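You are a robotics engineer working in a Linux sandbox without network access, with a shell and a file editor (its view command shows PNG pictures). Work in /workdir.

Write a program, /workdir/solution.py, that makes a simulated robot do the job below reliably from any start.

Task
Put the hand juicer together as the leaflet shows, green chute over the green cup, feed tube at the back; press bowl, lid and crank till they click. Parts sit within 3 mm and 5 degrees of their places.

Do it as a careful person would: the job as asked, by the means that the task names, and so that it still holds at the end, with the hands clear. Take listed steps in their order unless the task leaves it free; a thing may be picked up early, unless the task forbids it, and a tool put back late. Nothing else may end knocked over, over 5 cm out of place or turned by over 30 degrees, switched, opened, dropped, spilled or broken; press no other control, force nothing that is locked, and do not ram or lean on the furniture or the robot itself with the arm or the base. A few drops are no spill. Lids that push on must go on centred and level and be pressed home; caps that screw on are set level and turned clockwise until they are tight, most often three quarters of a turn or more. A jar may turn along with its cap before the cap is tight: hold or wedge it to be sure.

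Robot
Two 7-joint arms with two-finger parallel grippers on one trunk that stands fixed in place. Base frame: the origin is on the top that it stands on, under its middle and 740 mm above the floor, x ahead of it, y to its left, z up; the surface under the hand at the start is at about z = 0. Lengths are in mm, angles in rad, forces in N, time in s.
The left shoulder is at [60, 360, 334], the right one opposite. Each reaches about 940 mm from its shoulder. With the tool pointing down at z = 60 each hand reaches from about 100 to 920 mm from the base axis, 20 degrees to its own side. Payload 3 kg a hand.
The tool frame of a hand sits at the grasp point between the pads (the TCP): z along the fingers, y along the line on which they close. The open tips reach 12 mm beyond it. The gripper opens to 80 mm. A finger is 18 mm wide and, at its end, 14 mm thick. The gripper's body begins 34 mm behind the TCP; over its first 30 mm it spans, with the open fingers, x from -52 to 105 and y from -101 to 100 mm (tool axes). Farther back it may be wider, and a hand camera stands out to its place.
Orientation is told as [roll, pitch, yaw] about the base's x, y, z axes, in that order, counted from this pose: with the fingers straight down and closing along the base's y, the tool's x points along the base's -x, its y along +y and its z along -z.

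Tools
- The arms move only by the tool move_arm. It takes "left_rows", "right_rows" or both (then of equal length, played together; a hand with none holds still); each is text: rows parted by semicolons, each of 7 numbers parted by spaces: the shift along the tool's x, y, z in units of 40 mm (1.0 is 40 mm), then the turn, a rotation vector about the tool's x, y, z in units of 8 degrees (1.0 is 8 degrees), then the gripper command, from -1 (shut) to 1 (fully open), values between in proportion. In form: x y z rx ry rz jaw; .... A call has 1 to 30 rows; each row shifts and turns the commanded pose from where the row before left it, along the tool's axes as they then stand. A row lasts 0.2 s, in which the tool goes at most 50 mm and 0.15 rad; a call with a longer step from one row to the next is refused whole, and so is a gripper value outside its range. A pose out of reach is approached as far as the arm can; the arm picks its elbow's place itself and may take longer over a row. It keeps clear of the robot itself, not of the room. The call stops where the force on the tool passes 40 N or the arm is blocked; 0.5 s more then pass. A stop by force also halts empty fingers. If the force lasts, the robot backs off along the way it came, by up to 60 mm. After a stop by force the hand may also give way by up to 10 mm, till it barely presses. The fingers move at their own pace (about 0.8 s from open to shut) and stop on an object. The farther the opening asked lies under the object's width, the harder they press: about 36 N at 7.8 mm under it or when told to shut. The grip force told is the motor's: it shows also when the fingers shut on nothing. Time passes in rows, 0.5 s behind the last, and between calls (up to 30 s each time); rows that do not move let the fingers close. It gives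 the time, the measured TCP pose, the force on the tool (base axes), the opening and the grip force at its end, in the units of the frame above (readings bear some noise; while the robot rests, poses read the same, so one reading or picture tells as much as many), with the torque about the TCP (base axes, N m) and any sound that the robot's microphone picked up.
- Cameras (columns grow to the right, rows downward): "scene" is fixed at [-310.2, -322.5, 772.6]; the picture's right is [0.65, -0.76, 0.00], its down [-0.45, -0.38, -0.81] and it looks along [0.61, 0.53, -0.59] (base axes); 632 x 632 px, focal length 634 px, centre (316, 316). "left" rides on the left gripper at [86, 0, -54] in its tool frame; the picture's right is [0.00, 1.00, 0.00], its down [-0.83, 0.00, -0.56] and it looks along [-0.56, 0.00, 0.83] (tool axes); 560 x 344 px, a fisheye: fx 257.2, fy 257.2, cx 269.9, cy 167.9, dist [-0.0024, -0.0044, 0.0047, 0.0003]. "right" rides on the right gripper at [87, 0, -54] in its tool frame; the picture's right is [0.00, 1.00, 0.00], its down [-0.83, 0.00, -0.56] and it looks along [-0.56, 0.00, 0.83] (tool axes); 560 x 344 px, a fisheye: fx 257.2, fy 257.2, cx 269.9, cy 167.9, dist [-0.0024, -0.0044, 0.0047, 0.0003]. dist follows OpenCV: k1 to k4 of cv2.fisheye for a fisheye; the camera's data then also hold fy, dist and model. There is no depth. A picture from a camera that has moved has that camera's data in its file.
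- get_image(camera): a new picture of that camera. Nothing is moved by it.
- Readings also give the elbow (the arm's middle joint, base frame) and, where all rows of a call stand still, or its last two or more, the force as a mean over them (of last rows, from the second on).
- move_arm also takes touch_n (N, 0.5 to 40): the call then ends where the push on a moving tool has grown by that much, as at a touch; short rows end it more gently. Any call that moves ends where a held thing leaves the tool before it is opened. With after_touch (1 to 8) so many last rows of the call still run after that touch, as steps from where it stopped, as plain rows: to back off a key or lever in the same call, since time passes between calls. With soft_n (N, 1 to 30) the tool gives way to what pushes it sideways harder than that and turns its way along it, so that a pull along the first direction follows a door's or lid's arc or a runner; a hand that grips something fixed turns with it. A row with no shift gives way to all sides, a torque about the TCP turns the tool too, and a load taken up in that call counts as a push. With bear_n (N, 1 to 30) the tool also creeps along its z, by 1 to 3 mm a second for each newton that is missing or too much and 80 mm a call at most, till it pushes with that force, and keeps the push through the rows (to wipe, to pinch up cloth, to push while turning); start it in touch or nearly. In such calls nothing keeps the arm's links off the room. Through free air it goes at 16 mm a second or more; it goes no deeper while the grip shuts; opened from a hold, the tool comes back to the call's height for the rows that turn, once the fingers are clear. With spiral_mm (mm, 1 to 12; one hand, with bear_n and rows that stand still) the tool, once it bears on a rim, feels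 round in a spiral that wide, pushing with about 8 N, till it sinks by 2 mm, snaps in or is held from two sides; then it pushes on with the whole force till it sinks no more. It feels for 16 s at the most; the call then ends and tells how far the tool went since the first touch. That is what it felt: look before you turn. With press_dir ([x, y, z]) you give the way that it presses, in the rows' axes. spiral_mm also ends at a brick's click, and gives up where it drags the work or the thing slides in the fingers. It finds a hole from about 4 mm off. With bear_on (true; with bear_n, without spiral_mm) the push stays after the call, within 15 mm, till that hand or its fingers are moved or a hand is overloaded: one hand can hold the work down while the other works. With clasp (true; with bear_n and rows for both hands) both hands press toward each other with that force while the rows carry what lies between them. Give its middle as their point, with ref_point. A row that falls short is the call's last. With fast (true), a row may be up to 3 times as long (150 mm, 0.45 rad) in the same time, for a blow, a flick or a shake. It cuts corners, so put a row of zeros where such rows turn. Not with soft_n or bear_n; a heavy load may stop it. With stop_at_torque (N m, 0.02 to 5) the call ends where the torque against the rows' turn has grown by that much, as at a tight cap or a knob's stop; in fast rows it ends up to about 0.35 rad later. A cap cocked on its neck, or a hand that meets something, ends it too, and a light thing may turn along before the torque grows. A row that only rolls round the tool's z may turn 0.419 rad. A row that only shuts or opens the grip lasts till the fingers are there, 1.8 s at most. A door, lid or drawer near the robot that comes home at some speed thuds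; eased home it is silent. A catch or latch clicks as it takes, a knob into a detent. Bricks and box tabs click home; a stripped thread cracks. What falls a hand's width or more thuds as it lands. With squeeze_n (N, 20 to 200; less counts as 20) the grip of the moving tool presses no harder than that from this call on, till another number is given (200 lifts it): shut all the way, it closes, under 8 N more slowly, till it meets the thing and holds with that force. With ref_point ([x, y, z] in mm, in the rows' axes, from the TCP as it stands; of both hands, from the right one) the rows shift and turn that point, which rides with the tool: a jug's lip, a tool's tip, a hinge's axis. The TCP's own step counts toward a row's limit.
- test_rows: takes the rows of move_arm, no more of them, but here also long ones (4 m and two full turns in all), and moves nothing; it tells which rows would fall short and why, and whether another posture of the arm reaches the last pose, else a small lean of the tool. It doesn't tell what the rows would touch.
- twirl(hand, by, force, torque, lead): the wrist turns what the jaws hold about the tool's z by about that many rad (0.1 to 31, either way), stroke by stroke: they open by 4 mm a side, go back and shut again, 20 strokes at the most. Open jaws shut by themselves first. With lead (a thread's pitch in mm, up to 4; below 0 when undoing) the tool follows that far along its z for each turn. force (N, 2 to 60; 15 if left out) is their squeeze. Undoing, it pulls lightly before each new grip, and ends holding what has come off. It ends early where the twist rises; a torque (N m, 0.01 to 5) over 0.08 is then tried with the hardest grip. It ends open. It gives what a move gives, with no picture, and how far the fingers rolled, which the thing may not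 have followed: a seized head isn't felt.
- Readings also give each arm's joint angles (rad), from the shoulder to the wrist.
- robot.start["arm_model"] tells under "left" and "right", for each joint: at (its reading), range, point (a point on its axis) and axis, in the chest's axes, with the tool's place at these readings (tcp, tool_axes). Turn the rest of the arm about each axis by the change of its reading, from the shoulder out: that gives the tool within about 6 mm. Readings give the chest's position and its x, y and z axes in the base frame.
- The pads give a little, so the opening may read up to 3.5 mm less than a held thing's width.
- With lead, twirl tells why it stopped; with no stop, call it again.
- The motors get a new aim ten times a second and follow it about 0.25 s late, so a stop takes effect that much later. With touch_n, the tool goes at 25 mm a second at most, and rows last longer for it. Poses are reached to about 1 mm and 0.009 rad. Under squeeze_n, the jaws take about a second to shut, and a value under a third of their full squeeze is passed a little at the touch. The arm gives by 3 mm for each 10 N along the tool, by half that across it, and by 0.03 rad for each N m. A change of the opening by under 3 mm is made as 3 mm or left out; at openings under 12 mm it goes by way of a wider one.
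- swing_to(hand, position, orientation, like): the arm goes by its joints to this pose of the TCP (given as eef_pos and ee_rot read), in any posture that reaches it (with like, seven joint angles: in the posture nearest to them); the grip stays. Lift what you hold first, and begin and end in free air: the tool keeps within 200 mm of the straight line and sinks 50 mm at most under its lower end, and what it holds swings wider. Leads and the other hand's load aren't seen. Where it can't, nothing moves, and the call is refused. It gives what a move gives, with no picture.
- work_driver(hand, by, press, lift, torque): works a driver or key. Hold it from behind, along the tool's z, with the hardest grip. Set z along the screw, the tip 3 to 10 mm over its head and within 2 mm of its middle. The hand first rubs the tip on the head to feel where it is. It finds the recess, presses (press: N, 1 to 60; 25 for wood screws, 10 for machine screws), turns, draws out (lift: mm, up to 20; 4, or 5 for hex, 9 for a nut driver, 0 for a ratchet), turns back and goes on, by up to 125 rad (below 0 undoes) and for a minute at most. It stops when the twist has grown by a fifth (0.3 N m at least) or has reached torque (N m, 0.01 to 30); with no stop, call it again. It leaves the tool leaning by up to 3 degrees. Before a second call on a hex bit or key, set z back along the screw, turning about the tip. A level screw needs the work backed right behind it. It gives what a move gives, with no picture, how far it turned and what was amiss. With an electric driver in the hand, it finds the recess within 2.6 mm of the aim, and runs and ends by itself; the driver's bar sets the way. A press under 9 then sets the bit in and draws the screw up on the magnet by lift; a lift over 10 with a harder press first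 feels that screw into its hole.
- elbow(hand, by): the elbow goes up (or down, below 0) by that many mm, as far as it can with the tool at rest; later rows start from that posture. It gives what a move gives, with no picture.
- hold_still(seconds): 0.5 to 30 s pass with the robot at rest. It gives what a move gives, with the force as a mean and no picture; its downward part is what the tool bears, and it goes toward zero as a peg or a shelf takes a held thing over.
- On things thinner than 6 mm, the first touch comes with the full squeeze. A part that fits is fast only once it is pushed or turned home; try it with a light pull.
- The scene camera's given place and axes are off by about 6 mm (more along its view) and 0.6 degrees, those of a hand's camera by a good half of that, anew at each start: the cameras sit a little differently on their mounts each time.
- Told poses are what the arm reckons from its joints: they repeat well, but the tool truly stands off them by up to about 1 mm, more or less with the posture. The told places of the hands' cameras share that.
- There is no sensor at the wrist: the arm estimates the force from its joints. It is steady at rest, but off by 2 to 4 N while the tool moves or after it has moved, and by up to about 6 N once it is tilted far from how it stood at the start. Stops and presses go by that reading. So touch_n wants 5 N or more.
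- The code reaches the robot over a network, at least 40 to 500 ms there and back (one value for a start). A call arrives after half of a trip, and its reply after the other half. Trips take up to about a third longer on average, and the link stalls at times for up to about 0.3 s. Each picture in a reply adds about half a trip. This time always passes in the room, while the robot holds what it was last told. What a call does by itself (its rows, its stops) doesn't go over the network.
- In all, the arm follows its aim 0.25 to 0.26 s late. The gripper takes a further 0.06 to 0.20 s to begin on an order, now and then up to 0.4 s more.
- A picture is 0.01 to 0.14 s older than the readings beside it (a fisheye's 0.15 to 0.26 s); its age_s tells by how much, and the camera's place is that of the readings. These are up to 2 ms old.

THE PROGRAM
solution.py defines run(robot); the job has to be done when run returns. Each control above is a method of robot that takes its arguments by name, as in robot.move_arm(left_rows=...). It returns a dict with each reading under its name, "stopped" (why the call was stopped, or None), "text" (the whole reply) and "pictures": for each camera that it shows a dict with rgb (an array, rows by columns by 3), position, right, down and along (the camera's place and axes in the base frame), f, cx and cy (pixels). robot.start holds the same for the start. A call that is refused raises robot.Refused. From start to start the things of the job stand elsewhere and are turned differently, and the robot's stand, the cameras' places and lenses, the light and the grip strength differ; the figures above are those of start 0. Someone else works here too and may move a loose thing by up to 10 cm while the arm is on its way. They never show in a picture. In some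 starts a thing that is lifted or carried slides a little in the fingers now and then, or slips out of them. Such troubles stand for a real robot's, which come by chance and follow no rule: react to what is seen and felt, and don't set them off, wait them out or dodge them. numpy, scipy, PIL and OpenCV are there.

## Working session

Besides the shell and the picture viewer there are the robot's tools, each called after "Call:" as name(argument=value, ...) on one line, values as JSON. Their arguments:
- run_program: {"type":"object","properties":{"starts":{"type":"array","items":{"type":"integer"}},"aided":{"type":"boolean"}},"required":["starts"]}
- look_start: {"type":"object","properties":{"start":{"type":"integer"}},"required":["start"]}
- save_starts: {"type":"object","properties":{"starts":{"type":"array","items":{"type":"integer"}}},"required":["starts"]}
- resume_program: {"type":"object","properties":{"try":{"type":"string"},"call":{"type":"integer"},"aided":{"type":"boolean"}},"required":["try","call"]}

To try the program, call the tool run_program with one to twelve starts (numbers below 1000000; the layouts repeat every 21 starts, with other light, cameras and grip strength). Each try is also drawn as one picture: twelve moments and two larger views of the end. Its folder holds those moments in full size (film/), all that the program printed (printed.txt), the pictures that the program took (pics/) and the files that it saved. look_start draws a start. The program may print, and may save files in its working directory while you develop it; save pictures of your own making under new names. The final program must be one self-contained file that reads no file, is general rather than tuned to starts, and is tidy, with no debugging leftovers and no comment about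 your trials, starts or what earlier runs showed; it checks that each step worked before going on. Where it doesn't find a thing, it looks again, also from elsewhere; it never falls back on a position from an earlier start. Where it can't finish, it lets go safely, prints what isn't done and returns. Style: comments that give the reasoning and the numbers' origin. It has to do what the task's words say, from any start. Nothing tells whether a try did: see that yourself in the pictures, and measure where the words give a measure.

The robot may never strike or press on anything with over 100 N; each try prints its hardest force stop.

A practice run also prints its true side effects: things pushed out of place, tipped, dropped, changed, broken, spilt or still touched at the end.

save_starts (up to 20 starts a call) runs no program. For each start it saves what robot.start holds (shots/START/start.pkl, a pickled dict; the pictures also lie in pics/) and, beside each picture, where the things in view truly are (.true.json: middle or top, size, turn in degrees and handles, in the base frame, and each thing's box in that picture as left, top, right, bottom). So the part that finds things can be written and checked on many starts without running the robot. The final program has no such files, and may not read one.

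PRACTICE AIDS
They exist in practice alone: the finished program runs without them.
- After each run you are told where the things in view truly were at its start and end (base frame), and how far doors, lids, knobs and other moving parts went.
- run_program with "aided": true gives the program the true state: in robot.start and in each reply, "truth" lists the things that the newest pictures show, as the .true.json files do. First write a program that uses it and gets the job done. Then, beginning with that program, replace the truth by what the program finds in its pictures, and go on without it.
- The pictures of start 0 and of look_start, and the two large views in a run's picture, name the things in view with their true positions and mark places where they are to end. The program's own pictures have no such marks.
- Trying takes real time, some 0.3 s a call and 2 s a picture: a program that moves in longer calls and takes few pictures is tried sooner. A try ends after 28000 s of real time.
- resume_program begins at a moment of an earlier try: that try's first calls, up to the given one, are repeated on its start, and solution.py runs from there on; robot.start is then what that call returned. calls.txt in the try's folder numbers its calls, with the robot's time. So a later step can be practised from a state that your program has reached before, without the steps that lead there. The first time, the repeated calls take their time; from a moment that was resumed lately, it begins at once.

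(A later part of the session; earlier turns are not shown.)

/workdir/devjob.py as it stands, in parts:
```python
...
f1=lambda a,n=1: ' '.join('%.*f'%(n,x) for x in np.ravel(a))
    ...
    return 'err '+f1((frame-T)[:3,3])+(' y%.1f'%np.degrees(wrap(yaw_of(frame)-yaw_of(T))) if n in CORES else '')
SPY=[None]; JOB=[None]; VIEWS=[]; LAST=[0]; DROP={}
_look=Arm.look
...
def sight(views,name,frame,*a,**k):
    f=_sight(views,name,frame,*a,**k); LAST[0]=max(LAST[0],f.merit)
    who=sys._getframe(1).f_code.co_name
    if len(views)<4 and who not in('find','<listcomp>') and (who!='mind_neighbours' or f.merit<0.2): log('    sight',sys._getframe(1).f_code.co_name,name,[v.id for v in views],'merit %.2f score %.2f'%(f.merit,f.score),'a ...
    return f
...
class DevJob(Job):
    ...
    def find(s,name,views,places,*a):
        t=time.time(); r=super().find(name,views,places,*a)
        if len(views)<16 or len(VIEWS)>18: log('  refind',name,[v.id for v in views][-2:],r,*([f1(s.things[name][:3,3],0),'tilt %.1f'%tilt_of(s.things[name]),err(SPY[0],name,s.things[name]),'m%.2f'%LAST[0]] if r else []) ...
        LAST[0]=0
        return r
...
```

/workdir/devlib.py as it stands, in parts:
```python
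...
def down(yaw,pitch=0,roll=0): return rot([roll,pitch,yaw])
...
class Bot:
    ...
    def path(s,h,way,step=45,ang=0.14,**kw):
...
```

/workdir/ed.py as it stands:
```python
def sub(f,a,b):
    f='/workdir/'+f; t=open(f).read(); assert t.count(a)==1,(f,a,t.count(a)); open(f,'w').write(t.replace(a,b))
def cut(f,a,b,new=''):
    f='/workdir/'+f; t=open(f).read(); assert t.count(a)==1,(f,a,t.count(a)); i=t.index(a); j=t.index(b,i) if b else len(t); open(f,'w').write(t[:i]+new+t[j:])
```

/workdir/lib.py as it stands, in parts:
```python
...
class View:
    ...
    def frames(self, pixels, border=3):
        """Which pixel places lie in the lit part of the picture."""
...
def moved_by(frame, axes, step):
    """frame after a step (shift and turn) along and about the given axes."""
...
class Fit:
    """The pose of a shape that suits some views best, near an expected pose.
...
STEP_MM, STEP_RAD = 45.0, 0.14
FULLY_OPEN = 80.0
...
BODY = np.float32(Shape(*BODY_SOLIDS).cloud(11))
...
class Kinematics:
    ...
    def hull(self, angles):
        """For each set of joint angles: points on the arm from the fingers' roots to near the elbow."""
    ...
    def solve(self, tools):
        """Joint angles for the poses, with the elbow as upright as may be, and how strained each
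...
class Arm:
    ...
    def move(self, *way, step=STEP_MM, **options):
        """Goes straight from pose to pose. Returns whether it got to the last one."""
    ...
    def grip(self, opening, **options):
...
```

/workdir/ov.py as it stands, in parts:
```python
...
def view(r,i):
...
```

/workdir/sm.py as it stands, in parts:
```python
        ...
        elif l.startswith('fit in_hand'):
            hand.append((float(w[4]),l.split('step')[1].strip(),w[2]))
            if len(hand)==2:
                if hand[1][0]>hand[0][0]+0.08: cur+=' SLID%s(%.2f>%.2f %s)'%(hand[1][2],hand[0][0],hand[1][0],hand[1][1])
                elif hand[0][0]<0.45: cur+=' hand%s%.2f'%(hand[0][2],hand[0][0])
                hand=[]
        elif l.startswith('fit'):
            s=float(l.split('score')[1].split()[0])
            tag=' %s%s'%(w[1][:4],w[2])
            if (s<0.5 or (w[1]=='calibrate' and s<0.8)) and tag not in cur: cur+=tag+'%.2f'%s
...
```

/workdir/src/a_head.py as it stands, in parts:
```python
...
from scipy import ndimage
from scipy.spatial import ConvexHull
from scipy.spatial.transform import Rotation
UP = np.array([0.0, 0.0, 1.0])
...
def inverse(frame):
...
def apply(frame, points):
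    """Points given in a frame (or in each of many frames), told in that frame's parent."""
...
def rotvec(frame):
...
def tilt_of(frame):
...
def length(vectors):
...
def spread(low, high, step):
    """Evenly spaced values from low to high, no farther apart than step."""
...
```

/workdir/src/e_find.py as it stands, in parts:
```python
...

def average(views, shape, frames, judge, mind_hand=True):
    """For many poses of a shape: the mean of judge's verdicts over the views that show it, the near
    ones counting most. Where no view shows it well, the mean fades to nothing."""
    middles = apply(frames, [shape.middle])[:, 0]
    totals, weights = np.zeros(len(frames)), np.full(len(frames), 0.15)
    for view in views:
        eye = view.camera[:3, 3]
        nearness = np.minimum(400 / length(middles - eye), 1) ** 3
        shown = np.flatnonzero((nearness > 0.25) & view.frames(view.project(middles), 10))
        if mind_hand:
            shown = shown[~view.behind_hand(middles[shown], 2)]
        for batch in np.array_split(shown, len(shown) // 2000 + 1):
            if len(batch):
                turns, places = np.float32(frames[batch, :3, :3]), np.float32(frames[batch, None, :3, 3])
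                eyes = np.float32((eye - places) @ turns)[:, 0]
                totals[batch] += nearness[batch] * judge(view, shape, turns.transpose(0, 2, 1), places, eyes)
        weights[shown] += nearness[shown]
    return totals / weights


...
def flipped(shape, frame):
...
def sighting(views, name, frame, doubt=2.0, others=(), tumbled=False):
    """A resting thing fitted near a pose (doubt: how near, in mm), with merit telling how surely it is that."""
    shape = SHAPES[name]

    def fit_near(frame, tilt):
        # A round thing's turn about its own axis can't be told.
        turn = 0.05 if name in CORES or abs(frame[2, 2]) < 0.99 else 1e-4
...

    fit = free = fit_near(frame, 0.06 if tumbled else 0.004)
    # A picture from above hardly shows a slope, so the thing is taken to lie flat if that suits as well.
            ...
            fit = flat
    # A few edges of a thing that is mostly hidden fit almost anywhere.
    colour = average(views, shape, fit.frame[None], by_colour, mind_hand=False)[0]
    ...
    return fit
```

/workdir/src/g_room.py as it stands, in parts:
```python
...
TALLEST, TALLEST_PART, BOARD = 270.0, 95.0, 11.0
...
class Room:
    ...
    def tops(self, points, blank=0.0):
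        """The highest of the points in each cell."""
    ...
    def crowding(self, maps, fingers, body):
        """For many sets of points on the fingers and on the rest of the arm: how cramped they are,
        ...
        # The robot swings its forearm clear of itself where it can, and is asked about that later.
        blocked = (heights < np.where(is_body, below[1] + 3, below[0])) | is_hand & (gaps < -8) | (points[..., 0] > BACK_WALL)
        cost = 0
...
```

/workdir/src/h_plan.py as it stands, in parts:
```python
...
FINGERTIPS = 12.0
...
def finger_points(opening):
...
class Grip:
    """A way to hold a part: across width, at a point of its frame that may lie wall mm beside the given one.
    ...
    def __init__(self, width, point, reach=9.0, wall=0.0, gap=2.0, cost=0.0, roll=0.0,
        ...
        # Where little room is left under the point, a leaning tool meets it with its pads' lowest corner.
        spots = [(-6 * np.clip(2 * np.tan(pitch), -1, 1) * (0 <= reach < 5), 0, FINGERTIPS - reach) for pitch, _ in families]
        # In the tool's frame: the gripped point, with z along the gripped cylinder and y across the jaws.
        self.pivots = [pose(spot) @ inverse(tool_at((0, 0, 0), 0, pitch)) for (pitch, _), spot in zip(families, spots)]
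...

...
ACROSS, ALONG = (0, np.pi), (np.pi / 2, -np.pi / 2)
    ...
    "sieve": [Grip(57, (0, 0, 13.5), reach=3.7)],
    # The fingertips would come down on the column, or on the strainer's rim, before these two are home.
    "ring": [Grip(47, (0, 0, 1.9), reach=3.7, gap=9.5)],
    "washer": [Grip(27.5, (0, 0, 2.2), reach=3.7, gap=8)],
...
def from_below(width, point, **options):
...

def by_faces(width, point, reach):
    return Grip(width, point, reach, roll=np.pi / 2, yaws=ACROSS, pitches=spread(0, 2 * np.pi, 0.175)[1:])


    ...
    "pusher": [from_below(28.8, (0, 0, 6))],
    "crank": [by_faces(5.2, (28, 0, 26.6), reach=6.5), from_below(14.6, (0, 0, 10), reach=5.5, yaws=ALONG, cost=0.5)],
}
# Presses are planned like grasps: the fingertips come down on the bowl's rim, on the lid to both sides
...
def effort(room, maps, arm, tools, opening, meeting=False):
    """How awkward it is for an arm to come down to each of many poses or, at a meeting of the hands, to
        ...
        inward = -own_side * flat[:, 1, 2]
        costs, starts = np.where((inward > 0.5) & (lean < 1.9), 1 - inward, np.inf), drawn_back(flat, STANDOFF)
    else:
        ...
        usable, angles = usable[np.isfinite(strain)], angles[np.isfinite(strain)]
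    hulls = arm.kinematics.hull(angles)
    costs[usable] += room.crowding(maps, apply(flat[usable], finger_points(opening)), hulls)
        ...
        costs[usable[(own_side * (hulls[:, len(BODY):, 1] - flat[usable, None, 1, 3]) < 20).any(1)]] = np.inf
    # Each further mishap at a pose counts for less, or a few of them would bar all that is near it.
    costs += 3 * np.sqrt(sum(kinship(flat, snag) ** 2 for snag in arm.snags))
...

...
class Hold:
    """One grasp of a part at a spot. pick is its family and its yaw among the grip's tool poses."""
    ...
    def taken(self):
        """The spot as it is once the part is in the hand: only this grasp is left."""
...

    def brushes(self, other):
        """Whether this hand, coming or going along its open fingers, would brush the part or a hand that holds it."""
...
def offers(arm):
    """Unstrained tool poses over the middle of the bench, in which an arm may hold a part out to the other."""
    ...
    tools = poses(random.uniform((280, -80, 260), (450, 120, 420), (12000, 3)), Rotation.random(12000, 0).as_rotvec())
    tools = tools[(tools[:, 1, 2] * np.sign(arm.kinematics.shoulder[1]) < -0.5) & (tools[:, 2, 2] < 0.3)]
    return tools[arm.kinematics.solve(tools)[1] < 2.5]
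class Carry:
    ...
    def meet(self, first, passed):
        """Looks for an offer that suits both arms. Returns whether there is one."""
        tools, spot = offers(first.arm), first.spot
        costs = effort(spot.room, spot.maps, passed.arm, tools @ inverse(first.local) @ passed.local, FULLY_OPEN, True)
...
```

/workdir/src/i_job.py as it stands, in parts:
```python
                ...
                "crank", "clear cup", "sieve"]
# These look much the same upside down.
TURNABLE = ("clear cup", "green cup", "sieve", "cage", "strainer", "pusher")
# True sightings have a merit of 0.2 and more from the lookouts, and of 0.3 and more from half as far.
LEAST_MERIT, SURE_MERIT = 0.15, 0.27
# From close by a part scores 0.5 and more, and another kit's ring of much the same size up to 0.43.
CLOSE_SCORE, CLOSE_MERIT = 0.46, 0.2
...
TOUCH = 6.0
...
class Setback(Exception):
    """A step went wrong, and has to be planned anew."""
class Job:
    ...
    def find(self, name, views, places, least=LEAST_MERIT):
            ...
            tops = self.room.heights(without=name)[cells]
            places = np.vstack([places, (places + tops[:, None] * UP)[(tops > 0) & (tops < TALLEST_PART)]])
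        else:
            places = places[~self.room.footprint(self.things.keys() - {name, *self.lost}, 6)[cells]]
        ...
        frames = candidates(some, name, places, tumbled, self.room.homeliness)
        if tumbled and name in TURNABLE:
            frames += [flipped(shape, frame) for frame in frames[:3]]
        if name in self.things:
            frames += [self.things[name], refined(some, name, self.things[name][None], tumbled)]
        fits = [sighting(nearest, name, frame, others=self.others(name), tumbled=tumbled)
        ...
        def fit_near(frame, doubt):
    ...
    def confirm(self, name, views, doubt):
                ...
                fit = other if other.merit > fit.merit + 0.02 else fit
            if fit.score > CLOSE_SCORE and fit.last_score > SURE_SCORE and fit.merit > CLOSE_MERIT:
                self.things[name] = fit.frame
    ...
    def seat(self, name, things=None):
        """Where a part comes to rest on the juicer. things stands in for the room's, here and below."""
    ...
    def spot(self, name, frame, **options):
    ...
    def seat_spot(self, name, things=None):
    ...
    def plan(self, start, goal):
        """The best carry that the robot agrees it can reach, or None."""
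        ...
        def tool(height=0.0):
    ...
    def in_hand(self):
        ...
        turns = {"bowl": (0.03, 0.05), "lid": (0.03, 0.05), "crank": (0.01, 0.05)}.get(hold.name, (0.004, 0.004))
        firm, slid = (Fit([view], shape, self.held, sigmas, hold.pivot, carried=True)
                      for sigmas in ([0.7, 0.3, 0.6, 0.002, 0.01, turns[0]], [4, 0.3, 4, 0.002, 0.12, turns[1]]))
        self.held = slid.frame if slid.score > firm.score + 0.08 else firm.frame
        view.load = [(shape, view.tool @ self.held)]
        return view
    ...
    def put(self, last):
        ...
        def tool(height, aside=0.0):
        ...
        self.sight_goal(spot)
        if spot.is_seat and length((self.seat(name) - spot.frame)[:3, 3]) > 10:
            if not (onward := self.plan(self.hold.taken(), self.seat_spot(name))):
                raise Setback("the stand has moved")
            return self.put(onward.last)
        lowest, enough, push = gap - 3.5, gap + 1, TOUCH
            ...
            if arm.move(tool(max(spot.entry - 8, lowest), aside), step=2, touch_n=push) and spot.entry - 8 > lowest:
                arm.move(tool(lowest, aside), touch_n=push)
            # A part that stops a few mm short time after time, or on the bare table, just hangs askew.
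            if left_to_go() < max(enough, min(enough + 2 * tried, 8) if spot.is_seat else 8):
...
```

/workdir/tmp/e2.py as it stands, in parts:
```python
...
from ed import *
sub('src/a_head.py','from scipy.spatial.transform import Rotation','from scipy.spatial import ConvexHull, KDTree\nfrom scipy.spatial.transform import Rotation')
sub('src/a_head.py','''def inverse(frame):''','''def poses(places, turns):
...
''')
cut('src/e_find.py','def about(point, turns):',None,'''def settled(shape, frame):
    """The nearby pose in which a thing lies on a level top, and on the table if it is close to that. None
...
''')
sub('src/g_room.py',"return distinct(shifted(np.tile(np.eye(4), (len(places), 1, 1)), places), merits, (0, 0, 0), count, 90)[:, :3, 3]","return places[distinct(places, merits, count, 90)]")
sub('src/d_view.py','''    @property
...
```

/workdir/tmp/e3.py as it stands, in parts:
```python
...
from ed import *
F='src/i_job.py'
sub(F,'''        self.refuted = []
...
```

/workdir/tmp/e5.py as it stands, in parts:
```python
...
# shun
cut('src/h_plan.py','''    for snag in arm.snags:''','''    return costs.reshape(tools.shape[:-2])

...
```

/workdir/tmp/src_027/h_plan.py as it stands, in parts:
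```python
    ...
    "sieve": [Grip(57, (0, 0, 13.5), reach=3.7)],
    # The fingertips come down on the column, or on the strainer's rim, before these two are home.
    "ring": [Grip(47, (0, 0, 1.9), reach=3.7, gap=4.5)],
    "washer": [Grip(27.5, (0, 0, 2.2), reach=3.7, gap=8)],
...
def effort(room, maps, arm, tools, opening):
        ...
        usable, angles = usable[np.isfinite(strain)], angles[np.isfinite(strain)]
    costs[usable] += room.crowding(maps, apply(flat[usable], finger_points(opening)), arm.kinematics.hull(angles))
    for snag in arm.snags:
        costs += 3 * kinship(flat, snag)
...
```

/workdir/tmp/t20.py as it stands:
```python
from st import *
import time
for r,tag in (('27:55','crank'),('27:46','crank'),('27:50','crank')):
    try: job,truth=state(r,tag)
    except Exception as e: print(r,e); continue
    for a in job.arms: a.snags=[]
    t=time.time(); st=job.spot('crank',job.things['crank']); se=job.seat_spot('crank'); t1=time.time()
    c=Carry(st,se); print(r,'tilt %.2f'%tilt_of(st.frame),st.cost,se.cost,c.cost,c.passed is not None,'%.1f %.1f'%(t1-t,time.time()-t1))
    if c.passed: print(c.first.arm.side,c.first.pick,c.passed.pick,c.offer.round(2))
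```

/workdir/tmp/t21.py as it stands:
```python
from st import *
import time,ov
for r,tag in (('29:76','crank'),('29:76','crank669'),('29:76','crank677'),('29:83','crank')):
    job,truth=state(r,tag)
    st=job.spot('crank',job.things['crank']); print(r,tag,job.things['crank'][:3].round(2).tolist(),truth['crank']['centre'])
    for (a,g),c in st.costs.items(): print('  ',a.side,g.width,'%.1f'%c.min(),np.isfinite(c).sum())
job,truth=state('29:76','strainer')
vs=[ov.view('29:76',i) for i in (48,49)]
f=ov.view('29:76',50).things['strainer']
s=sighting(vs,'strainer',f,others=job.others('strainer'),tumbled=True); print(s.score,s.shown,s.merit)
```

View /workdir/tmp/o.png

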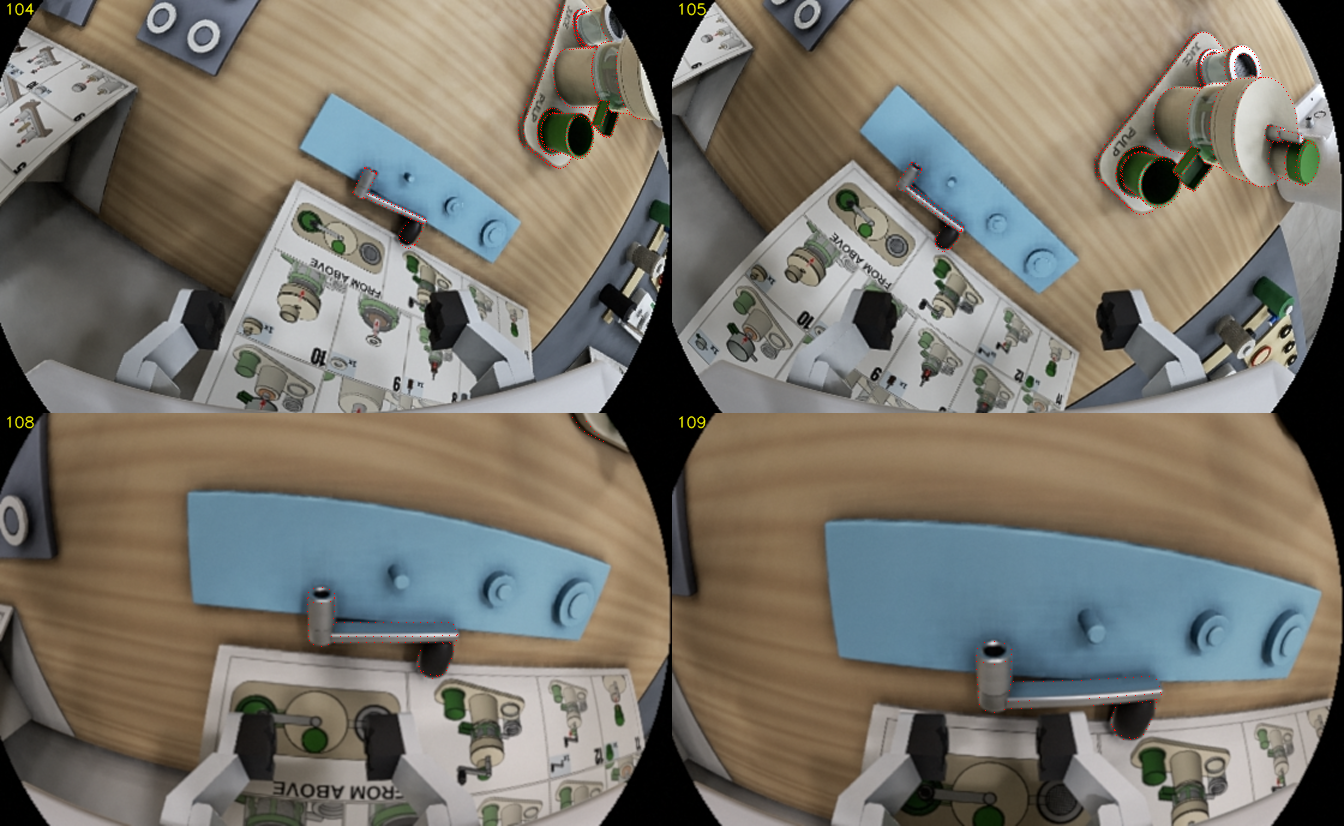

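```bash
cd /workdir; cat > tmp/e4.py <<'E'
import sys; sys.path.insert(0,'/workdir')
from ed import *
sub('src/a_head.py','import ConvexHull','import ConvexHull, KDTree')
F='src/e_find.py'
cut(F,'    fit = free = fit_near(','    # A few edges of a thing','''    def best_near(frame):
        fit = free = fit_near(frame, 0.06 if tumbled else 0.004)
        # A picture from above hardly shows a slope, so the thing is taken to lie flat if that suits as well.
        for rest in (settled(shape, near) for near in (frame, free.frame) if tumbled):
            if rest is not None and (flat := fit_near(rest, 0.004)).score > fit.score - 0.05 * (fit is free):
                fit = flat
        return fit

    fit = best_near(frame)
    if tumbled and name in TURNABLE and (other := best_near(flipped(shape, fit.frame))).score > fit.score + 0.02:
        fit = other
''')
sub(F,'''def average(views''','''# These look much the same upside down.
TURNABLE = ("clear cup", "green cup", "sieve", "cage", "strainer", "pusher")


def average(views''')
F='src/i_job.py'
cut(F,'# These look much the same upside down.','# True sightings')
cut(F,'        if tumbled and name in TURNABLE:\n            frames +=','        if name in self.things:\n            frames += [self')
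cut(F,'            if tumbled and name in TURNABLE:\n','            if fit.score > CLOSE_SCORE')
sub(F,'''            places = np.vstack([places, (places + tops[:, None] * UP)[(tops > 0) & (tops < TALLEST_PART)]])
''','''            raised = (places + tops[:, None] * UP)[(tops > 0) & (tops < TALLEST_PART)]
            places = np.vstack([places[self.room.fixed[cells] < TALLEST_PART], raised])
''')
cut(F,'        firm, slid = (Fit(','        view.load =','''        best, margin = Fit([view], shape, self.held, [0.7, 0.3, 0.6, 0.002, 0.01, turns[0]], hold.pivot, carried=True), 0.08
        # It may have slid, and if that doesn't explain the picture, have swivelled between the pads.
        for swivel in (0, 0.25, -0.25, 0.5, -0.5):
            if not swivel or best.score < 0.6:
                frame = moved_by(self.held, hold.pivot, [0, 0, 0, 0, swivel, 0])
                fit = Fit([view], shape, frame, [4, 0.3, 4, 0.002, 0.12, turns[1]], hold.pivot, carried=True)
                if fit.score > best.score + margin:
                    best, margin = fit, 0.04
        self.held = best.frame
        self.hold = hold.swivelled(inverse(self.held))
''')
sub(F,'''        if spot.is_seat and length((self.seat(name) - spot.frame)[:3, 3]) > 10:
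            if not (onward := self.plan(self.hold.taken(), self.seat_spot(name))):
                raise Setback("the stand has moved")
''','''        if spot.is_seat and (length((self.seat(name) - spot.frame)[:3, 3]) > 10 or self.hold.pick[0] != last.pick[0]):
            if not (onward := self.plan(self.hold.taken(), self.seat_spot(name))):
                raise Setback(f"the stand has moved, or the {name} in the hand")
''')
sub(F,'''                arm.move(tool(lowest, aside), touch_n=push)
''','''                arm.move(tool(lowest, aside), step=STEP_MM if push == TOUCH else 2, touch_n=push)
''')
F='src/h_plan.py'
sub(F,'''    # The fingertips would come down on the column, or on the strainer's rim, before these two are home.
    "ring": [Grip(47, (0, 0, 1.9), reach=3.7, gap=9.5)],''','''    # The fingertips come down on the column, or on the strainer's rim, before these two are home.
    "ring": [Grip(47, (0, 0, 1.9), reach=3.7, gap=4.5)],''')
sub(F,'''    "crank": [by_faces(5.2, (28, 0, 26.6), reach=6.5), from_below(14.6, (0, 0, 10), reach=5.5, yaws=ALONG, cost=0.5)],
''','''    # The shallower grips are for a crank that lies partly on the draining board.
    "crank": [by_faces(5.2, (28, 0, 26.6), reach=6.5), by_faces(5.2, (28, 0, 26.6), reach=0.5, cost=2),
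              from_below(14.6, (0, 0, 10), reach=5.5, yaws=ALONG, cost=0.5),
              from_below(14.6, (0, 0, 12), reach=2.5, yaws=ALONG, cost=2)],
''')
sub(F,'''def by_faces(width, point, reach):
    return Grip(width, point, reach, roll=np.pi / 2, yaws=ACROSS, pitches=spread(0, 2 * np.pi, 0.175)[1:])''','''def by_faces(width, point, **options):
    return Grip(width, point, roll=np.pi / 2, yaws=ACROSS, pitches=spread(0, 2 * np.pi, 0.175)[1:], **options)''')
sub(F,'''        spots = [(-6 * np.clip(2 * np.tan(pitch), -1, 1) * (0 <= reach < 5), 0, FINGERTIPS - reach) for pitch, _ in families]
''','''        corner = 6 * (reach < 5 and not roll)
        spots = [(-corner * np.clip(np.sin(2 * pitch) / 0.8, -1, 1), 0, FINGERTIPS - reach) for pitch, _ in families]
''')
sub(F,'''np.where((inward > 0.5) & (lean < 1.9), 1 - inward, np.inf)''','''np.where((inward > -0.05) & (lean < 1.9), 1 - inward, np.inf)''')
cut(F,'    hulls = arm.kinematics.hull(angles)','    # Each further mishap','''    costs[usable] += room.crowding(maps, apply(flat[usable], finger_points(opening)), arm.kinematics.hull(angles))
''')
sub(F,'''    def brushes(self''','''    def swivelled(self, local):
        """The hold that is most like a given pose of the tool in the part's frame."""
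        turns = length(rotvec(inverse(local) @ self.grip.tools[:, self.pick[1]]))
        apart = turns + length((self.grip.tools[:, self.pick[1]] - local)[:, :3, 3]) / 100
        if apart[self.pick[0]] < apart.min() + 0.1:
            return self
        return Hold(self.spot, self.arm, self.grip, (apart.argmin(), self.pick[1]))

    def brushes(self''')
sub(F,"< -0.5) & (tools[:, 2, 2] < 0.3)]","< -0.3) & (tools[:, 2, 2] < 0.3)]")
cut(F,'        tools, spot = offers(','\n\n','''        arms, spot, frames = (first.arm, passed.arm), first.spot, offers(first.arm) @ inverse(first.local)
        tools = np.array([frames @ first.local, frames @ passed.local])
        # The part's weight would swivel it between the second hand's pads, unless it hangs straight down.
        costs = 0.5 * tilt_of(frames) + 2 * np.abs((np.cross(frames[:, :3, 2], UP) * tools[1, :, :3, 1]).sum(1))
        for arm, own in zip(arms[::-1], tools[::-1]):
            costs[costs < 5] += effort(spot.room, spot.maps, arm, own[costs < 5], FULLY_OPEN, meeting=True)
        for index in np.argsort(costs)[:min((costs < 5).sum(), 8)]:
            hulls = [arm.kinematics.hull(arm.kinematics.solve(own[[index]])[0])[0] for arm, own in zip(arms, tools)]
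            if all(KDTree(one).query(other[len(BODY):])[0].min() > 45 for one, other in (hulls, hulls[::-1])):
                self.offer = tools[0, index]
                return True
        return False''')
F='src/g_room.py'
sub(F,'''        blocked = (heights < np.where(is_body, below[1] + 3, below[0])) |''','''        blocked = (heights < np.where(is_body, below[1] + 3, below[0] - 2 * (below[0] == BOARD))) |''')
E
python3 tmp/e4.py && python3 build.py && tail -22 src/h_plan.py; cd tmp; python3 t21.py; python3 t20.py
```

```text
                if (key := (first, last.grip, family, yaw)) not in tried and len(tried) < 1500:
                    tried.add(key)
                    passed = Hold(goal, last.arm, last.grip, (family, yaw))
                    if not (passed.brushes(first) or first.brushes(passed)):
                        yield first, passed, last

    def meet(self, first, passed):
        """Looks for an offer that suits both arms. Returns whether there is one."""
        arms, spot, frames = (first.arm, passed.arm), first.spot, offers(first.arm) @ inverse(first.local)
        tools = np.array([frames @ first.local, frames @ passed.local])
        # The part's weight would swivel it between the second hand's pads, unless it hangs straight down.
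        costs = 0.5 * tilt_of(frames) + 2 * np.abs((np.cross(frames[:, :3, 2], UP) * tools[1, :, :3, 1]).sum(1))
        for arm, own in zip(arms[::-1], tools[::-1]):
            costs[costs < 5] += effort(spot.room, spot.maps, arm, own[costs < 5], FULLY_OPEN, meeting=True)
        for index in np.argsort(costs)[:min((costs < 5).sum(), 8)]:
            hulls = [arm.kinematics.hull(arm.kinematics.solve(own[[index]])[0])[0] for arm, own in zip(arms, tools)]
            if all(KDTree(one).query(other[len(BODY):])[0].min() > 45 for one, other in (hulls, hulls[::-1])):
                self.offer = tools[0, index]
                return True
        return False


29:76 crank [[-0.12, 0.01, 0.99, 498.1], [0.99, -0.05, 0.12, -44.75], [0.05, 1.0, -0.0, 16.07]] [524.0, -2.0, 17.0]
   left 22 inf 0
   left 5.2 inf 0
   left 5.2 inf 0
   left 14.6 3.0 1
   left 14.6 inf 0
   right 22 inf 0
   right 5.2 inf 0
   right 5.2 inf 0
   right 14.6 3.0 1
   right 14.6 inf 0
29:76 crank669 [[-0.13, 0.01, 0.99, 499.26], [0.99, -0.05, 0.13, -44.98], [0.05, 1.0, -0.0, 12.95]] [524.0, -2.0, 17.0]
   left 22 inf 0
   left 5.2 inf 0
   left 5.2 inf 0
   left 14.6 inf 0
   left 14.6 inf 0
   right 22 inf 0
   right 5.2 inf 0
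   right 5.2 inf 0
   right 14.6 inf 0
   right 14.6 inf 0
29:76 crank677 [[-0.11, 0.09, 0.99, 497.39], [0.99, 0.01, 0.11, -44.71], [-0.0, 1.0, -0.09, 19.09]] [524.0, -2.0, 17.0]
   left 22 inf 0
   left 5.2 inf 0
   left 5.2 inf 0
   left 14.6 2.7 3
   left 14.6 2.3 3
   right 22 inf 0
   right 5.2 inf 0
   right 5.2 inf 0
   right 14.6 2.7 3
   right 14.6 2.3 3
29:83 crank [[-0.99, 0.05, -0.15, 209.29], [-0.15, 0.01, 0.99, -18.72], [0.05, 1.0, 0.0, 6.9]] [164.0, 4.0, 9.0]
   left 22 inf 0
   left 5.2 1.7 3
   left 5.2 2.5 3
   left 14.6 2.1 6
   left 14.6 2.2 3
   right 22 inf 0
   right 5.2 1.7 3
   right 5.2 2.5 3
   right 14.6 2.0 5
   right 14.6 3.2 2
0.48425746146619925 1.0 0.355719755388988
27:55 tilt 1.57 2.0960948564270376 0.005748900957917189 4.177781193394175 True 1.0 3.5
left (np.int64(14), np.int64(1)) (np.int64(4), np.int64(0)) [[ -0.22   0.7   -0.68 420.74]
 [  0.21  -0.64  -0.74  80.36]
 [ -0.95  -0.3   -0.   399.86]
 [  0.     0.     0.     1.  ]]
27:46 tilt 1.62 1.1704777017979147 0.02392509038273197 3.330577574247386 True 0.6 3.0
right (np.int64(17), np.int64(0)) (np.int64(3), np.int64(0)) [[ -0.95  -0.09  -0.31 424.38]
 [ -0.31  -0.02   0.95 -41.38]
 [ -0.1    1.    -0.01 342.3 ]
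 [  0.     0.     0.     1.  ]]
27:50 tilt 0.06 1.1124491475575167 0.015116695310127434 1.5281516317078947 False 0.3 0.0
```

```bash
cd /workdir; python3 - <<'E'
from ed import *
sub('src/h_plan.py','from_below(14.6, (0, 0, 12), reach=2.5','from_below(14.6, (0, 0, 9), reach=2.5')
sub('devjob.py',"""*([f1(s.things[name][:3,3],0),""","""*([f1(s.things[name][:3,3],0),""")
sub('devjob.py',"t=time.time(); r=super().find(","t=time.time(); LAST[0]=0; r=super().find(")
sub('devjob.py',"LAST[0]=max(LAST[0],f.merit)","LAST[1]=f.score if f.merit>LAST[0] else LAST[1]; LAST[0]=max(LAST[0],f.merit)")
sub('devjob.py',"LAST=[0];","LAST=[0,0];")
sub('devjob.py',"'m%.2f'%LAST[0]","'m%.2f/%.2f'%tuple(LAST)")
sub('sm.py',"""            hand.append((float(w[4]),l.split('step')[1].strip(),w[2]))
            if len(hand)==2:
                if hand[1][0]>hand[0][0]+0.08: cur+=' SLID%s(%.2f>%.2f %s)'%(hand[1][2],hand[0][0],hand[1][0],hand[1][1])
                elif hand[0][0]<0.45: cur+=' hand%s%.2f'%(hand[0][2],hand[0][0])
                hand=[]
""","""            hand.append((float(w[4]),l.split('step')[1].strip(),w[2]))
        elif l.startswith('held'):
            b=max(hand); e=[float(x) for x in w[2:5]] if len(w)>5 and w[1]=='err' else [0]
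            if b[0]>hand[0][0]+0.08: cur+=' SLID%s(%.2f>%.2f #%d)'%(b[2],hand[0][0],b[0],hand.index(b))
            elif hand[0][0]<0.5: cur+=' hand%s%.2f'%(hand[0][2],hand[0][0])
            if max(map(abs,e))>3.5: cur+=' HERR%s'%e
            hand=[]
""")
E
python3 build.py; cat > solution.py <<'E'
import sys,os; sys.path.insert(0,'/workdir')
import devjob
T=lambda a,h=60:[((0,a,0),h)]
D={92:{'green cup':T(0.9),'auger':T(0.4),'crank':T(0.3)},
   85:{'clear cup':T(0.9),'cage':T(0.9),'washer':T(0.6)},
   86:{'sieve':T(1.1),'lid':T(1.1,80),'ring':T(0.6)},
   87:{'bowl':T(1.1,80),'strainer':T(0.9)},
   89:{'cage':T(-0.8),'lid':T(-0.9,90),'pusher':T(0.7)},
   93:{'bowl':T(-0.9,90),'auger':T(0.5),'sieve':T(-0.9)}}
def run(robot): devjob.run(robot,drop=D.get(int(os.getcwd().split('start')[-1])))
E
```

```text
(no output)
```

Call:
run_program(starts=[92,85,86,87,89,93], aided=true)

```text
start 92: the program ran to its end; ended at 1477 s after 1019 calls; force stops 0; side effects: none; picture: runs/030_start92/film.png
truly, at the start (base frame, mm): juicer stand middle [363.0, 118.0, 58.0], turned -95.0 degrees; clear juice cup middle [347.0, -70.0, 26.0], turned 19.0 degrees; green pulp cup middle [393.0, -150.0, 26.0], turned -93.0 degrees; pip sieve middle [217.0, -123.0, 9.0], turned 35.0 degrees; orange sealing ring middle [478.0, 115.0, 20.0], turned -90.0 degrees; green wiper cage middle [306.0, 355.0, 26.0], turned -81.0 degrees; steel strainer middle [149.0, 49.0, 31.0], turned -88.0 degrees; brown auger middle [232.0, -43.0, 48.0], turned -76.0 degrees; white thrust washer middle [478.0, 40.0, 20.0], turned -90.0 degrees; green pusher middle [572.0, -256.0, 16.0], turned 10.0 degrees; juicing bowl middle [574.0, 368.0, 23.0], turned -91.0 degrees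; juicer lid middle [185.0, 212.0, 26.0], turned -149.0 degrees; crank middle [478.0, -71.0, 39.0], turned -90.0 degrees; leaflet middle [642.0, -550.0, 133.0], turned -90.0 degrees; large white ring middle [458.0, -342.0, 20.0], turned -90.0 degrees; large white ring middle [458.0, -278.0, 20.0], turned -90.0 degrees
truly, at the end (base frame, mm): juicer stand middle [363.0, 118.0, 58.0], turned -95.0 degrees; clear juice cup middle [370.0, 204.0, 38.0], turned 164.0 degrees; green pulp cup middle [356.0, 33.0, 38.0], turned -29.0 degrees; pip sieve middle [370.0, 204.0, 63.0], turned 45.0 degrees; green wiper cage middle [364.0, 117.0, 116.0], turned -69.0 degrees; steel strainer middle [363.0, 117.0, 121.0], turned -63.0 degrees; brown auger middle [227.0, 61.0, 19.0], turned 1.0 degrees; white thrust washer middle [478.0, 40.0, 20.0], turned -90.0 degrees; green pusher middle [572.0, -256.0, 16.0], turned 10.0 degrees; juicing bowl middle [363.0, 116.0, 109.0], turned -95.0 degrees; juicer lid middle [185.0, 212.0, 26.0], turned -149.0 degrees; crank middle [478.0, -71.0, 39.0], turned -90.0 degrees; leaflet middle [642.0, -550.0, 133.0], turned -90.0 degrees; large white ring middle [458.0, -342.0, 20.0], turned -90.0 degrees; small white ring middle [393.0, -342.0, 20.0], turned -90.0 degrees
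Trying again, as the grip on the green cup failed.
Trying again, as the green cup has moved.
Trying again, as dropped on purpose.
Trying again, as dropped on purpose.
Trying again, as there is no way to take the auger.
Trying again, as there is no way to take the auger.
Trying again, as there is no way to take the auger.
Trying again, as there is no way to take the auger.
Trying again, as there is no way to take the auger.
Trying again, as there is no way to take the auger.
Trying again, as there is no way to take the auger.
Not done: there is no way to take the auger.

start 85: the program ran to its end; ended at 1005 s after 754 calls; force stops 0; side effects: none; picture: runs/030_start85/film.png
truly, at the start (base frame, mm): juicer stand middle [273.0, 116.0, 58.0], turned 5.0 degrees; clear juice cup middle [297.0, -68.0, 26.0], turned -98.0 degrees; green pulp cup middle [307.0, -177.0, 26.0], turned -107.0 degrees; pip sieve middle [118.0, -138.0, 9.0], turned -170.0 degrees; orange sealing ring middle [486.0, 62.0, 20.0], turned -90.0 degrees; green wiper cage middle [234.0, 330.0, 26.0], turned -65.0 degrees; steel strainer middle [346.0, 284.0, 31.0], turned 84.0 degrees; brown auger middle [391.0, -4.0, 48.0], turned 61.0 degrees; white thrust washer middle [485.0, -13.0, 20.0], turned -90.0 degrees; green pusher middle [194.0, -90.0, 16.0], turned -31.0 degrees; juicing bowl middle [468.0, 252.0, 23.0], turned -90.0 degrees; crank middle [181.0, 2.0, 9.0], turned -2.0 degrees; leaflet middle [643.0, 64.0, 133.0], turned -90.0 degrees; black cartridge middle [441.0, 510.0, 44.0], turned -90.0 degrees; blue draining board middle [485.0, -53.0, 14.0], turned -90.0 degrees; swan-neck spout middle [426.0, 588.0, 79.0], turned -90.0 degrees
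truly, at the end (base frame, mm): juicer stand middle [273.0, 116.0, 58.0], turned 5.0 degrees; clear juice cup middle [186.0, 108.0, 38.0], turned 73.0 degrees; green pulp cup middle [359.0, 123.0, 38.0], turned -117.0 degrees; pip sieve middle [187.0, 108.0, 63.0], turned 135.0 degrees; green wiper cage middle [273.0, 116.0, 116.0], turned 119.0 degrees; steel strainer middle [273.0, 116.0, 121.0], turned 59.0 degrees; white thrust washer middle [274.0, 116.0, 150.0], turned 158.0 degrees; green pusher middle [271.0, 143.0, 176.0], turned -11.0 degrees; juicing bowl middle [275.0, 116.0, 109.0], turned 5.0 degrees; juicer lid middle [273.0, 116.0, 152.0], turned 5.0 degrees; crank middle [314.0, 120.0, 204.0], turned 6.0 degrees; leaflet middle [642.0, -550.0, 133.0], turned -90.0 degrees; large white ring middle [458.0, -342.0, 20.0], turned -90.0 degrees; small white ring middle [393.0, -342.0, 20.0], turned -90.0 degrees; blue valve middle [325.0, -342.0, 41.0], turned -90.0 degrees
Trying again, as the crank has moved.
Trying again, as dropped on purpose.
Trying again, as there is no way to take the clear cup.
Trying again, as dropped on purpose.
Trying again, as dropped on purpose.
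Trying again, as there is no way to take the washer.

start 86: the program ran to its end; ended at 1099 s after 739 calls; force stops 1, the hardest at 40 N; side effects: none; picture: runs/030_start86/film.png
truly, at the start (base frame, mm): juicer stand middle [348.0, 75.0, 58.0], turned -90.0 degrees; clear juice cup middle [265.0, -106.0, 26.0], turned 74.0 degrees; green pulp cup middle [368.0, -202.0, 26.0], turned -90.0 degrees; pip sieve middle [361.0, -115.0, 9.0], turned -72.0 degrees; orange sealing ring middle [485.0, 99.0, 20.0], turned -87.0 degrees; green wiper cage middle [128.0, 213.0, 26.0], turned 10.0 degrees; steel strainer middle [146.0, 82.0, 31.0], turned 31.0 degrees; brown auger middle [285.0, -203.0, 48.0], turned -151.0 degrees; white thrust washer middle [488.0, 24.0, 20.0], turned -87.0 degrees; green pusher middle [466.0, -208.0, 16.0], turned -172.0 degrees; juicing bowl middle [513.0, 308.0, 23.0], turned -71.0 degrees; juicer lid middle [351.0, 315.0, 26.0], turned 78.0 degrees; crank middle [237.0, 82.0, 9.0], turned 89.0 degrees; leaflet middle [648.0, -32.0, 133.0], turned -89.0 degrees; large white ring middle [458.0, -278.0, 20.0], turned -90.0 degrees; large white ring middle [458.0, -342.0, 20.0], turned -90.0 degrees
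truly, at the end (base frame, mm): juicer stand middle [348.0, 75.0, 58.0], turned -90.0 degrees; clear juice cup middle [348.0, 160.0, 38.0], turned 74.0 degrees; green pulp cup middle [348.0, -10.0, 38.0], turned 180.0 degrees; pip sieve middle [349.0, 160.0, 63.0], turned -36.0 degrees; green wiper cage middle [349.0, 75.0, 116.0], turned -20.0 degrees; steel strainer middle [347.0, 75.0, 121.0], turned -149.0 degrees; brown auger middle [348.0, 75.0, 146.0], turned -137.0 degrees; green pusher middle [375.0, 75.0, 176.0], turned 65.0 degrees; juicing bowl middle [348.0, 73.0, 109.0], turned -91.0 degrees; juicer lid middle [348.0, 75.0, 152.0], turned -90.0 degrees; crank middle [347.0, 34.0, 204.0], turned -91.0 degrees; leaflet middle [642.0, -550.0, 133.0], turned -90.0 degrees; large white ring middle [458.0, -342.0, 20.0], turned -90.0 degrees; small white ring middle [393.0, -342.0, 20.0], turned -90.0 degrees; blue valve middle [325.0, -342.0, 41.0], turned -90.0 degrees
Trying again, as dropped on purpose.
Trying again, as dropped on purpose.
Trying again, as the bowl has slipped out.
Trying again, as the washer doesn't go down into its place.
Trying again, as dropped on purpose.
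Trying again, as the pusher isn't where it was.

start 87: the program ran to its end; ended at 489 s after 253 calls; force stops 0; side effects: none; picture: runs/030_start87/film.png
truly, at the start (base frame, mm): juicer stand middle [324.0, 86.0, 58.0], turned -81.0 degrees; clear juice cup middle [380.0, -123.0, 26.0], turned -4.0 degrees; green pulp cup middle [359.0, -201.0, 26.0], turned -88.0 degrees; pip sieve middle [159.0, 45.0, 9.0], turned -36.0 degrees; orange sealing ring middle [462.0, 101.0, 20.0], turned -86.0 degrees; green wiper cage middle [219.0, 339.0, 26.0], turned -97.0 degrees; steel strainer middle [96.0, 144.0, 31.0], turned 154.0 degrees; brown auger middle [258.0, -155.0, 48.0], turned 111.0 degrees; white thrust washer middle [467.0, 26.0, 20.0], turned -86.0 degrees; green pusher middle [547.0, -213.0, 16.0], turned -55.0 degrees; juicing bowl middle [478.0, 326.0, 23.0], turned 87.0 degrees; juicer lid middle [365.0, 331.0, 26.0], turned -87.0 degrees; crank middle [104.0, -88.0, 9.0], turned -125.0 degrees; large white ring middle [458.0, -278.0, 20.0], turned -90.0 degrees; small white ring middle [393.0, -278.0, 20.0], turned -90.0 degrees; large white ring middle [458.0, -342.0, 20.0], turned -90.0 degrees
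truly, at the end (base frame, mm): juicer stand middle [324.0, 86.0, 58.0], turned -81.0 degrees; clear juice cup middle [310.0, -107.0, 26.0], turned -99.0 degrees; green pulp cup middle [359.0, -201.0, 26.0], turned -88.0 degrees; pip sieve middle [158.0, 44.0, 9.0], turned -35.0 degrees; orange sealing ring middle [462.0, 101.0, 20.0], turned -86.0 degrees; green wiper cage middle [219.0, 339.0, 26.0], turned -97.0 degrees; steel strainer middle [96.0, 144.0, 31.0], turned 154.0 degrees; brown auger middle [242.0, -163.0, 48.0], turned 118.0 degrees; white thrust washer middle [467.0, 26.0, 20.0], turned -86.0 degrees; green pusher middle [547.0, -213.0, 16.0], turned -55.0 degrees; juicing bowl middle [478.0, 326.0, 23.0], turned 87.0 degrees; juicer lid middle [365.0, 331.0, 26.0], turned -87.0 degrees; crank middle [203.0, -97.0, 9.0], turned 1.0 degrees; leaflet middle [642.0, -550.0, 133.0], turned -90.0 degrees; large white ring middle [458.0, -342.0, 20.0], turned -90.0 degrees; small white ring middle [393.0, -342.0, 20.0], turned -90.0 degrees
Trying again, as the clear cup has slipped out.
Trying again, as the clear cup has moved.
Trying again, as the clear cup lies otherwise than it seemed.
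Trying again, as the grip on the clear cup failed.
Trying again, as the clear cup has moved.
Trying again, as there is no way to take the clear cup.
Trying again, as the crank has moved.
Trying again, as the clear cup has moved.
Not done: the clear cup has moved.

start 89: the program ran to its end; ended at 459 s after 282 calls; force stops 0; side effects: none; picture: runs/030_start89/film.png
truly, at the start (base frame, mm): juicer stand middle [351.0, 78.0, 58.0], turned -89.0 degrees; clear juice cup middle [361.0, -99.0, 26.0], turned -80.0 degrees; green pulp cup middle [452.0, -195.0, 26.0], turned -135.0 degrees; pip sieve middle [168.0, 39.0, 9.0], turned -98.0 degrees; orange sealing ring middle [491.0, 167.0, 20.0], turned -97.0 degrees; green wiper cage middle [199.0, 304.0, 26.0], turned 136.0 degrees; steel strainer middle [225.0, 150.0, 31.0], turned 167.0 degrees; brown auger middle [253.0, 54.0, 48.0], turned 156.0 degrees; white thrust washer middle [483.0, 92.0, 20.0], turned -97.0 degrees; green pusher middle [176.0, -52.0, 16.0], turned -105.0 degrees; juicing bowl middle [509.0, 394.0, 23.0], turned 80.0 degrees; juicer lid middle [348.0, 327.0, 26.0], turned -68.0 degrees; crank middle [470.0, -18.0, 39.0], turned -97.0 degrees; black cartridge middle [441.0, 510.0, 44.0], turned -90.0 degrees; leaflet middle [647.0, 57.0, 133.0], turned -89.0 degrees; swan-neck spout middle [426.0, 588.0, 79.0], turned -90.0 degrees
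truly, at the end (base frame, mm): juicer stand middle [351.0, 78.0, 58.0], turned -89.0 degrees; clear juice cup middle [361.0, -99.0, 26.0], turned -80.0 degrees; green pulp cup middle [452.0, -195.0, 26.0], turned -135.0 degrees; pip sieve middle [168.0, 39.0, 9.0], turned -98.0 degrees; orange sealing ring middle [491.0, 167.0, 20.0], turned -97.0 degrees; green wiper cage middle [199.0, 304.0, 26.0], turned 136.0 degrees; steel strainer middle [225.0, 150.0, 31.0], turned 167.0 degrees; brown auger middle [253.0, 54.0, 48.0], turned 156.0 degrees; white thrust washer middle [483.0, 92.0, 20.0], turned -97.0 degrees; green pusher middle [176.0, -52.0, 16.0], turned -105.0 degrees; juicing bowl middle [509.0, 394.0, 23.0], turned 80.0 degrees; juicer lid middle [348.0, 327.0, 26.0], turned -68.0 degrees; crank middle [470.0, -18.0, 39.0], turned -97.0 degrees; leaflet middle [642.0, -550.0, 133.0], turned -90.0 degrees; large white ring middle [458.0, -342.0, 20.0], turned -90.0 degrees; small white ring middle [393.0, -342.0, 20.0], turned -90.0 degrees
Trying again, as the clear cup isn't where it was.
Trying again, as the clear cup has moved.
Trying again, as there is no way to take the clear cup.
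Trying again, as the clear cup lies otherwise than it seemed.
Trying again, as the grip on the clear cup failed.
Trying again, as the clear cup lies otherwise than it seemed.
Trying again, as the clear cup lies otherwise than it seemed.
Trying again, as the clear cup isn't where it was.
Not done: the clear cup isn't where it was.

start 93: the program ran to its end; ended at 968 s after 741 calls; force stops 1, the hardest at 40 N; side effects: none; picture: runs/030_start93/film.png
truly, at the start (base frame, mm): juicer stand middle [319.0, 65.0, 58.0], turned -89.0 degrees; clear juice cup middle [292.0, -132.0, 26.0], turned -78.0 degrees; green pulp cup middle [416.0, -202.0, 26.0], turned -97.0 degrees; pip sieve middle [142.0, -251.0, 9.0], turned 92.0 degrees; orange sealing ring middle [481.0, 121.0, 20.0], turned -90.0 degrees; green wiper cage middle [117.0, 205.0, 26.0], turned -81.0 degrees; steel strainer middle [365.0, 370.0, 31.0], turned 20.0 degrees; brown auger middle [123.0, -49.0, 48.0], turned -67.0 degrees; white thrust washer middle [481.0, 46.0, 20.0], turned -90.0 degrees; green pusher middle [532.0, -219.0, 16.0], turned 177.0 degrees; juicing bowl middle [343.0, 255.0, 23.0], turned 175.0 degrees; juicer lid middle [146.0, 85.0, 26.0], turned -2.0 degrees; crank middle [465.0, 11.0, 18.0], turned -4.0 degrees; large white ring middle [458.0, -278.0, 20.0], turned -90.0 degrees; small white ring middle [393.0, -278.0, 20.0], turned -90.0 degrees; large white ring middle [458.0, -342.0, 20.0], turned -90.0 degrees
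truly, at the end (base frame, mm): juicer stand middle [319.0, 65.0, 58.0], turned -89.0 degrees; clear juice cup middle [317.0, 150.0, 38.0], turned -62.0 degrees; green pulp cup middle [321.0, -21.0, 38.0], turned -125.0 degrees; pip sieve middle [316.0, 150.0, 63.0], turned 92.0 degrees; green wiper cage middle [320.0, 64.0, 116.0], turned -110.0 degrees; steel strainer middle [319.0, 64.0, 121.0], turned 36.0 degrees; brown auger middle [319.0, 64.0, 146.0], turned -69.0 degrees; green pusher middle [347.0, 65.0, 176.0], turned -46.0 degrees; juicing bowl middle [319.0, 63.0, 109.0], turned -89.0 degrees; juicer lid middle [319.0, 65.0, 152.0], turned -89.0 degrees; crank middle [319.0, 24.0, 204.0], turned -90.0 degrees; leaflet middle [642.0, -550.0, 133.0], turned -90.0 degrees; large white ring middle [458.0, -342.0, 20.0], turned -90.0 degrees; small white ring middle [393.0, -342.0, 20.0], turned -90.0 degrees
Trying again, as dropped on purpose.
Trying again, as the ring doesn't seem to sit in its place.
Trying again, as dropped on purpose.
Trying again, as dropped on purpose.
Trying again, as the crank lies otherwise than it seemed.
Trying again, as the hand didn't get down to the washer.
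Trying again, as there is no way to take the crank.
Trying again, as the crank lies otherwise than it seemed.
Trying again, as the crank lies otherwise than it seemed.
Trying again, as there is no way to take the crank.
```

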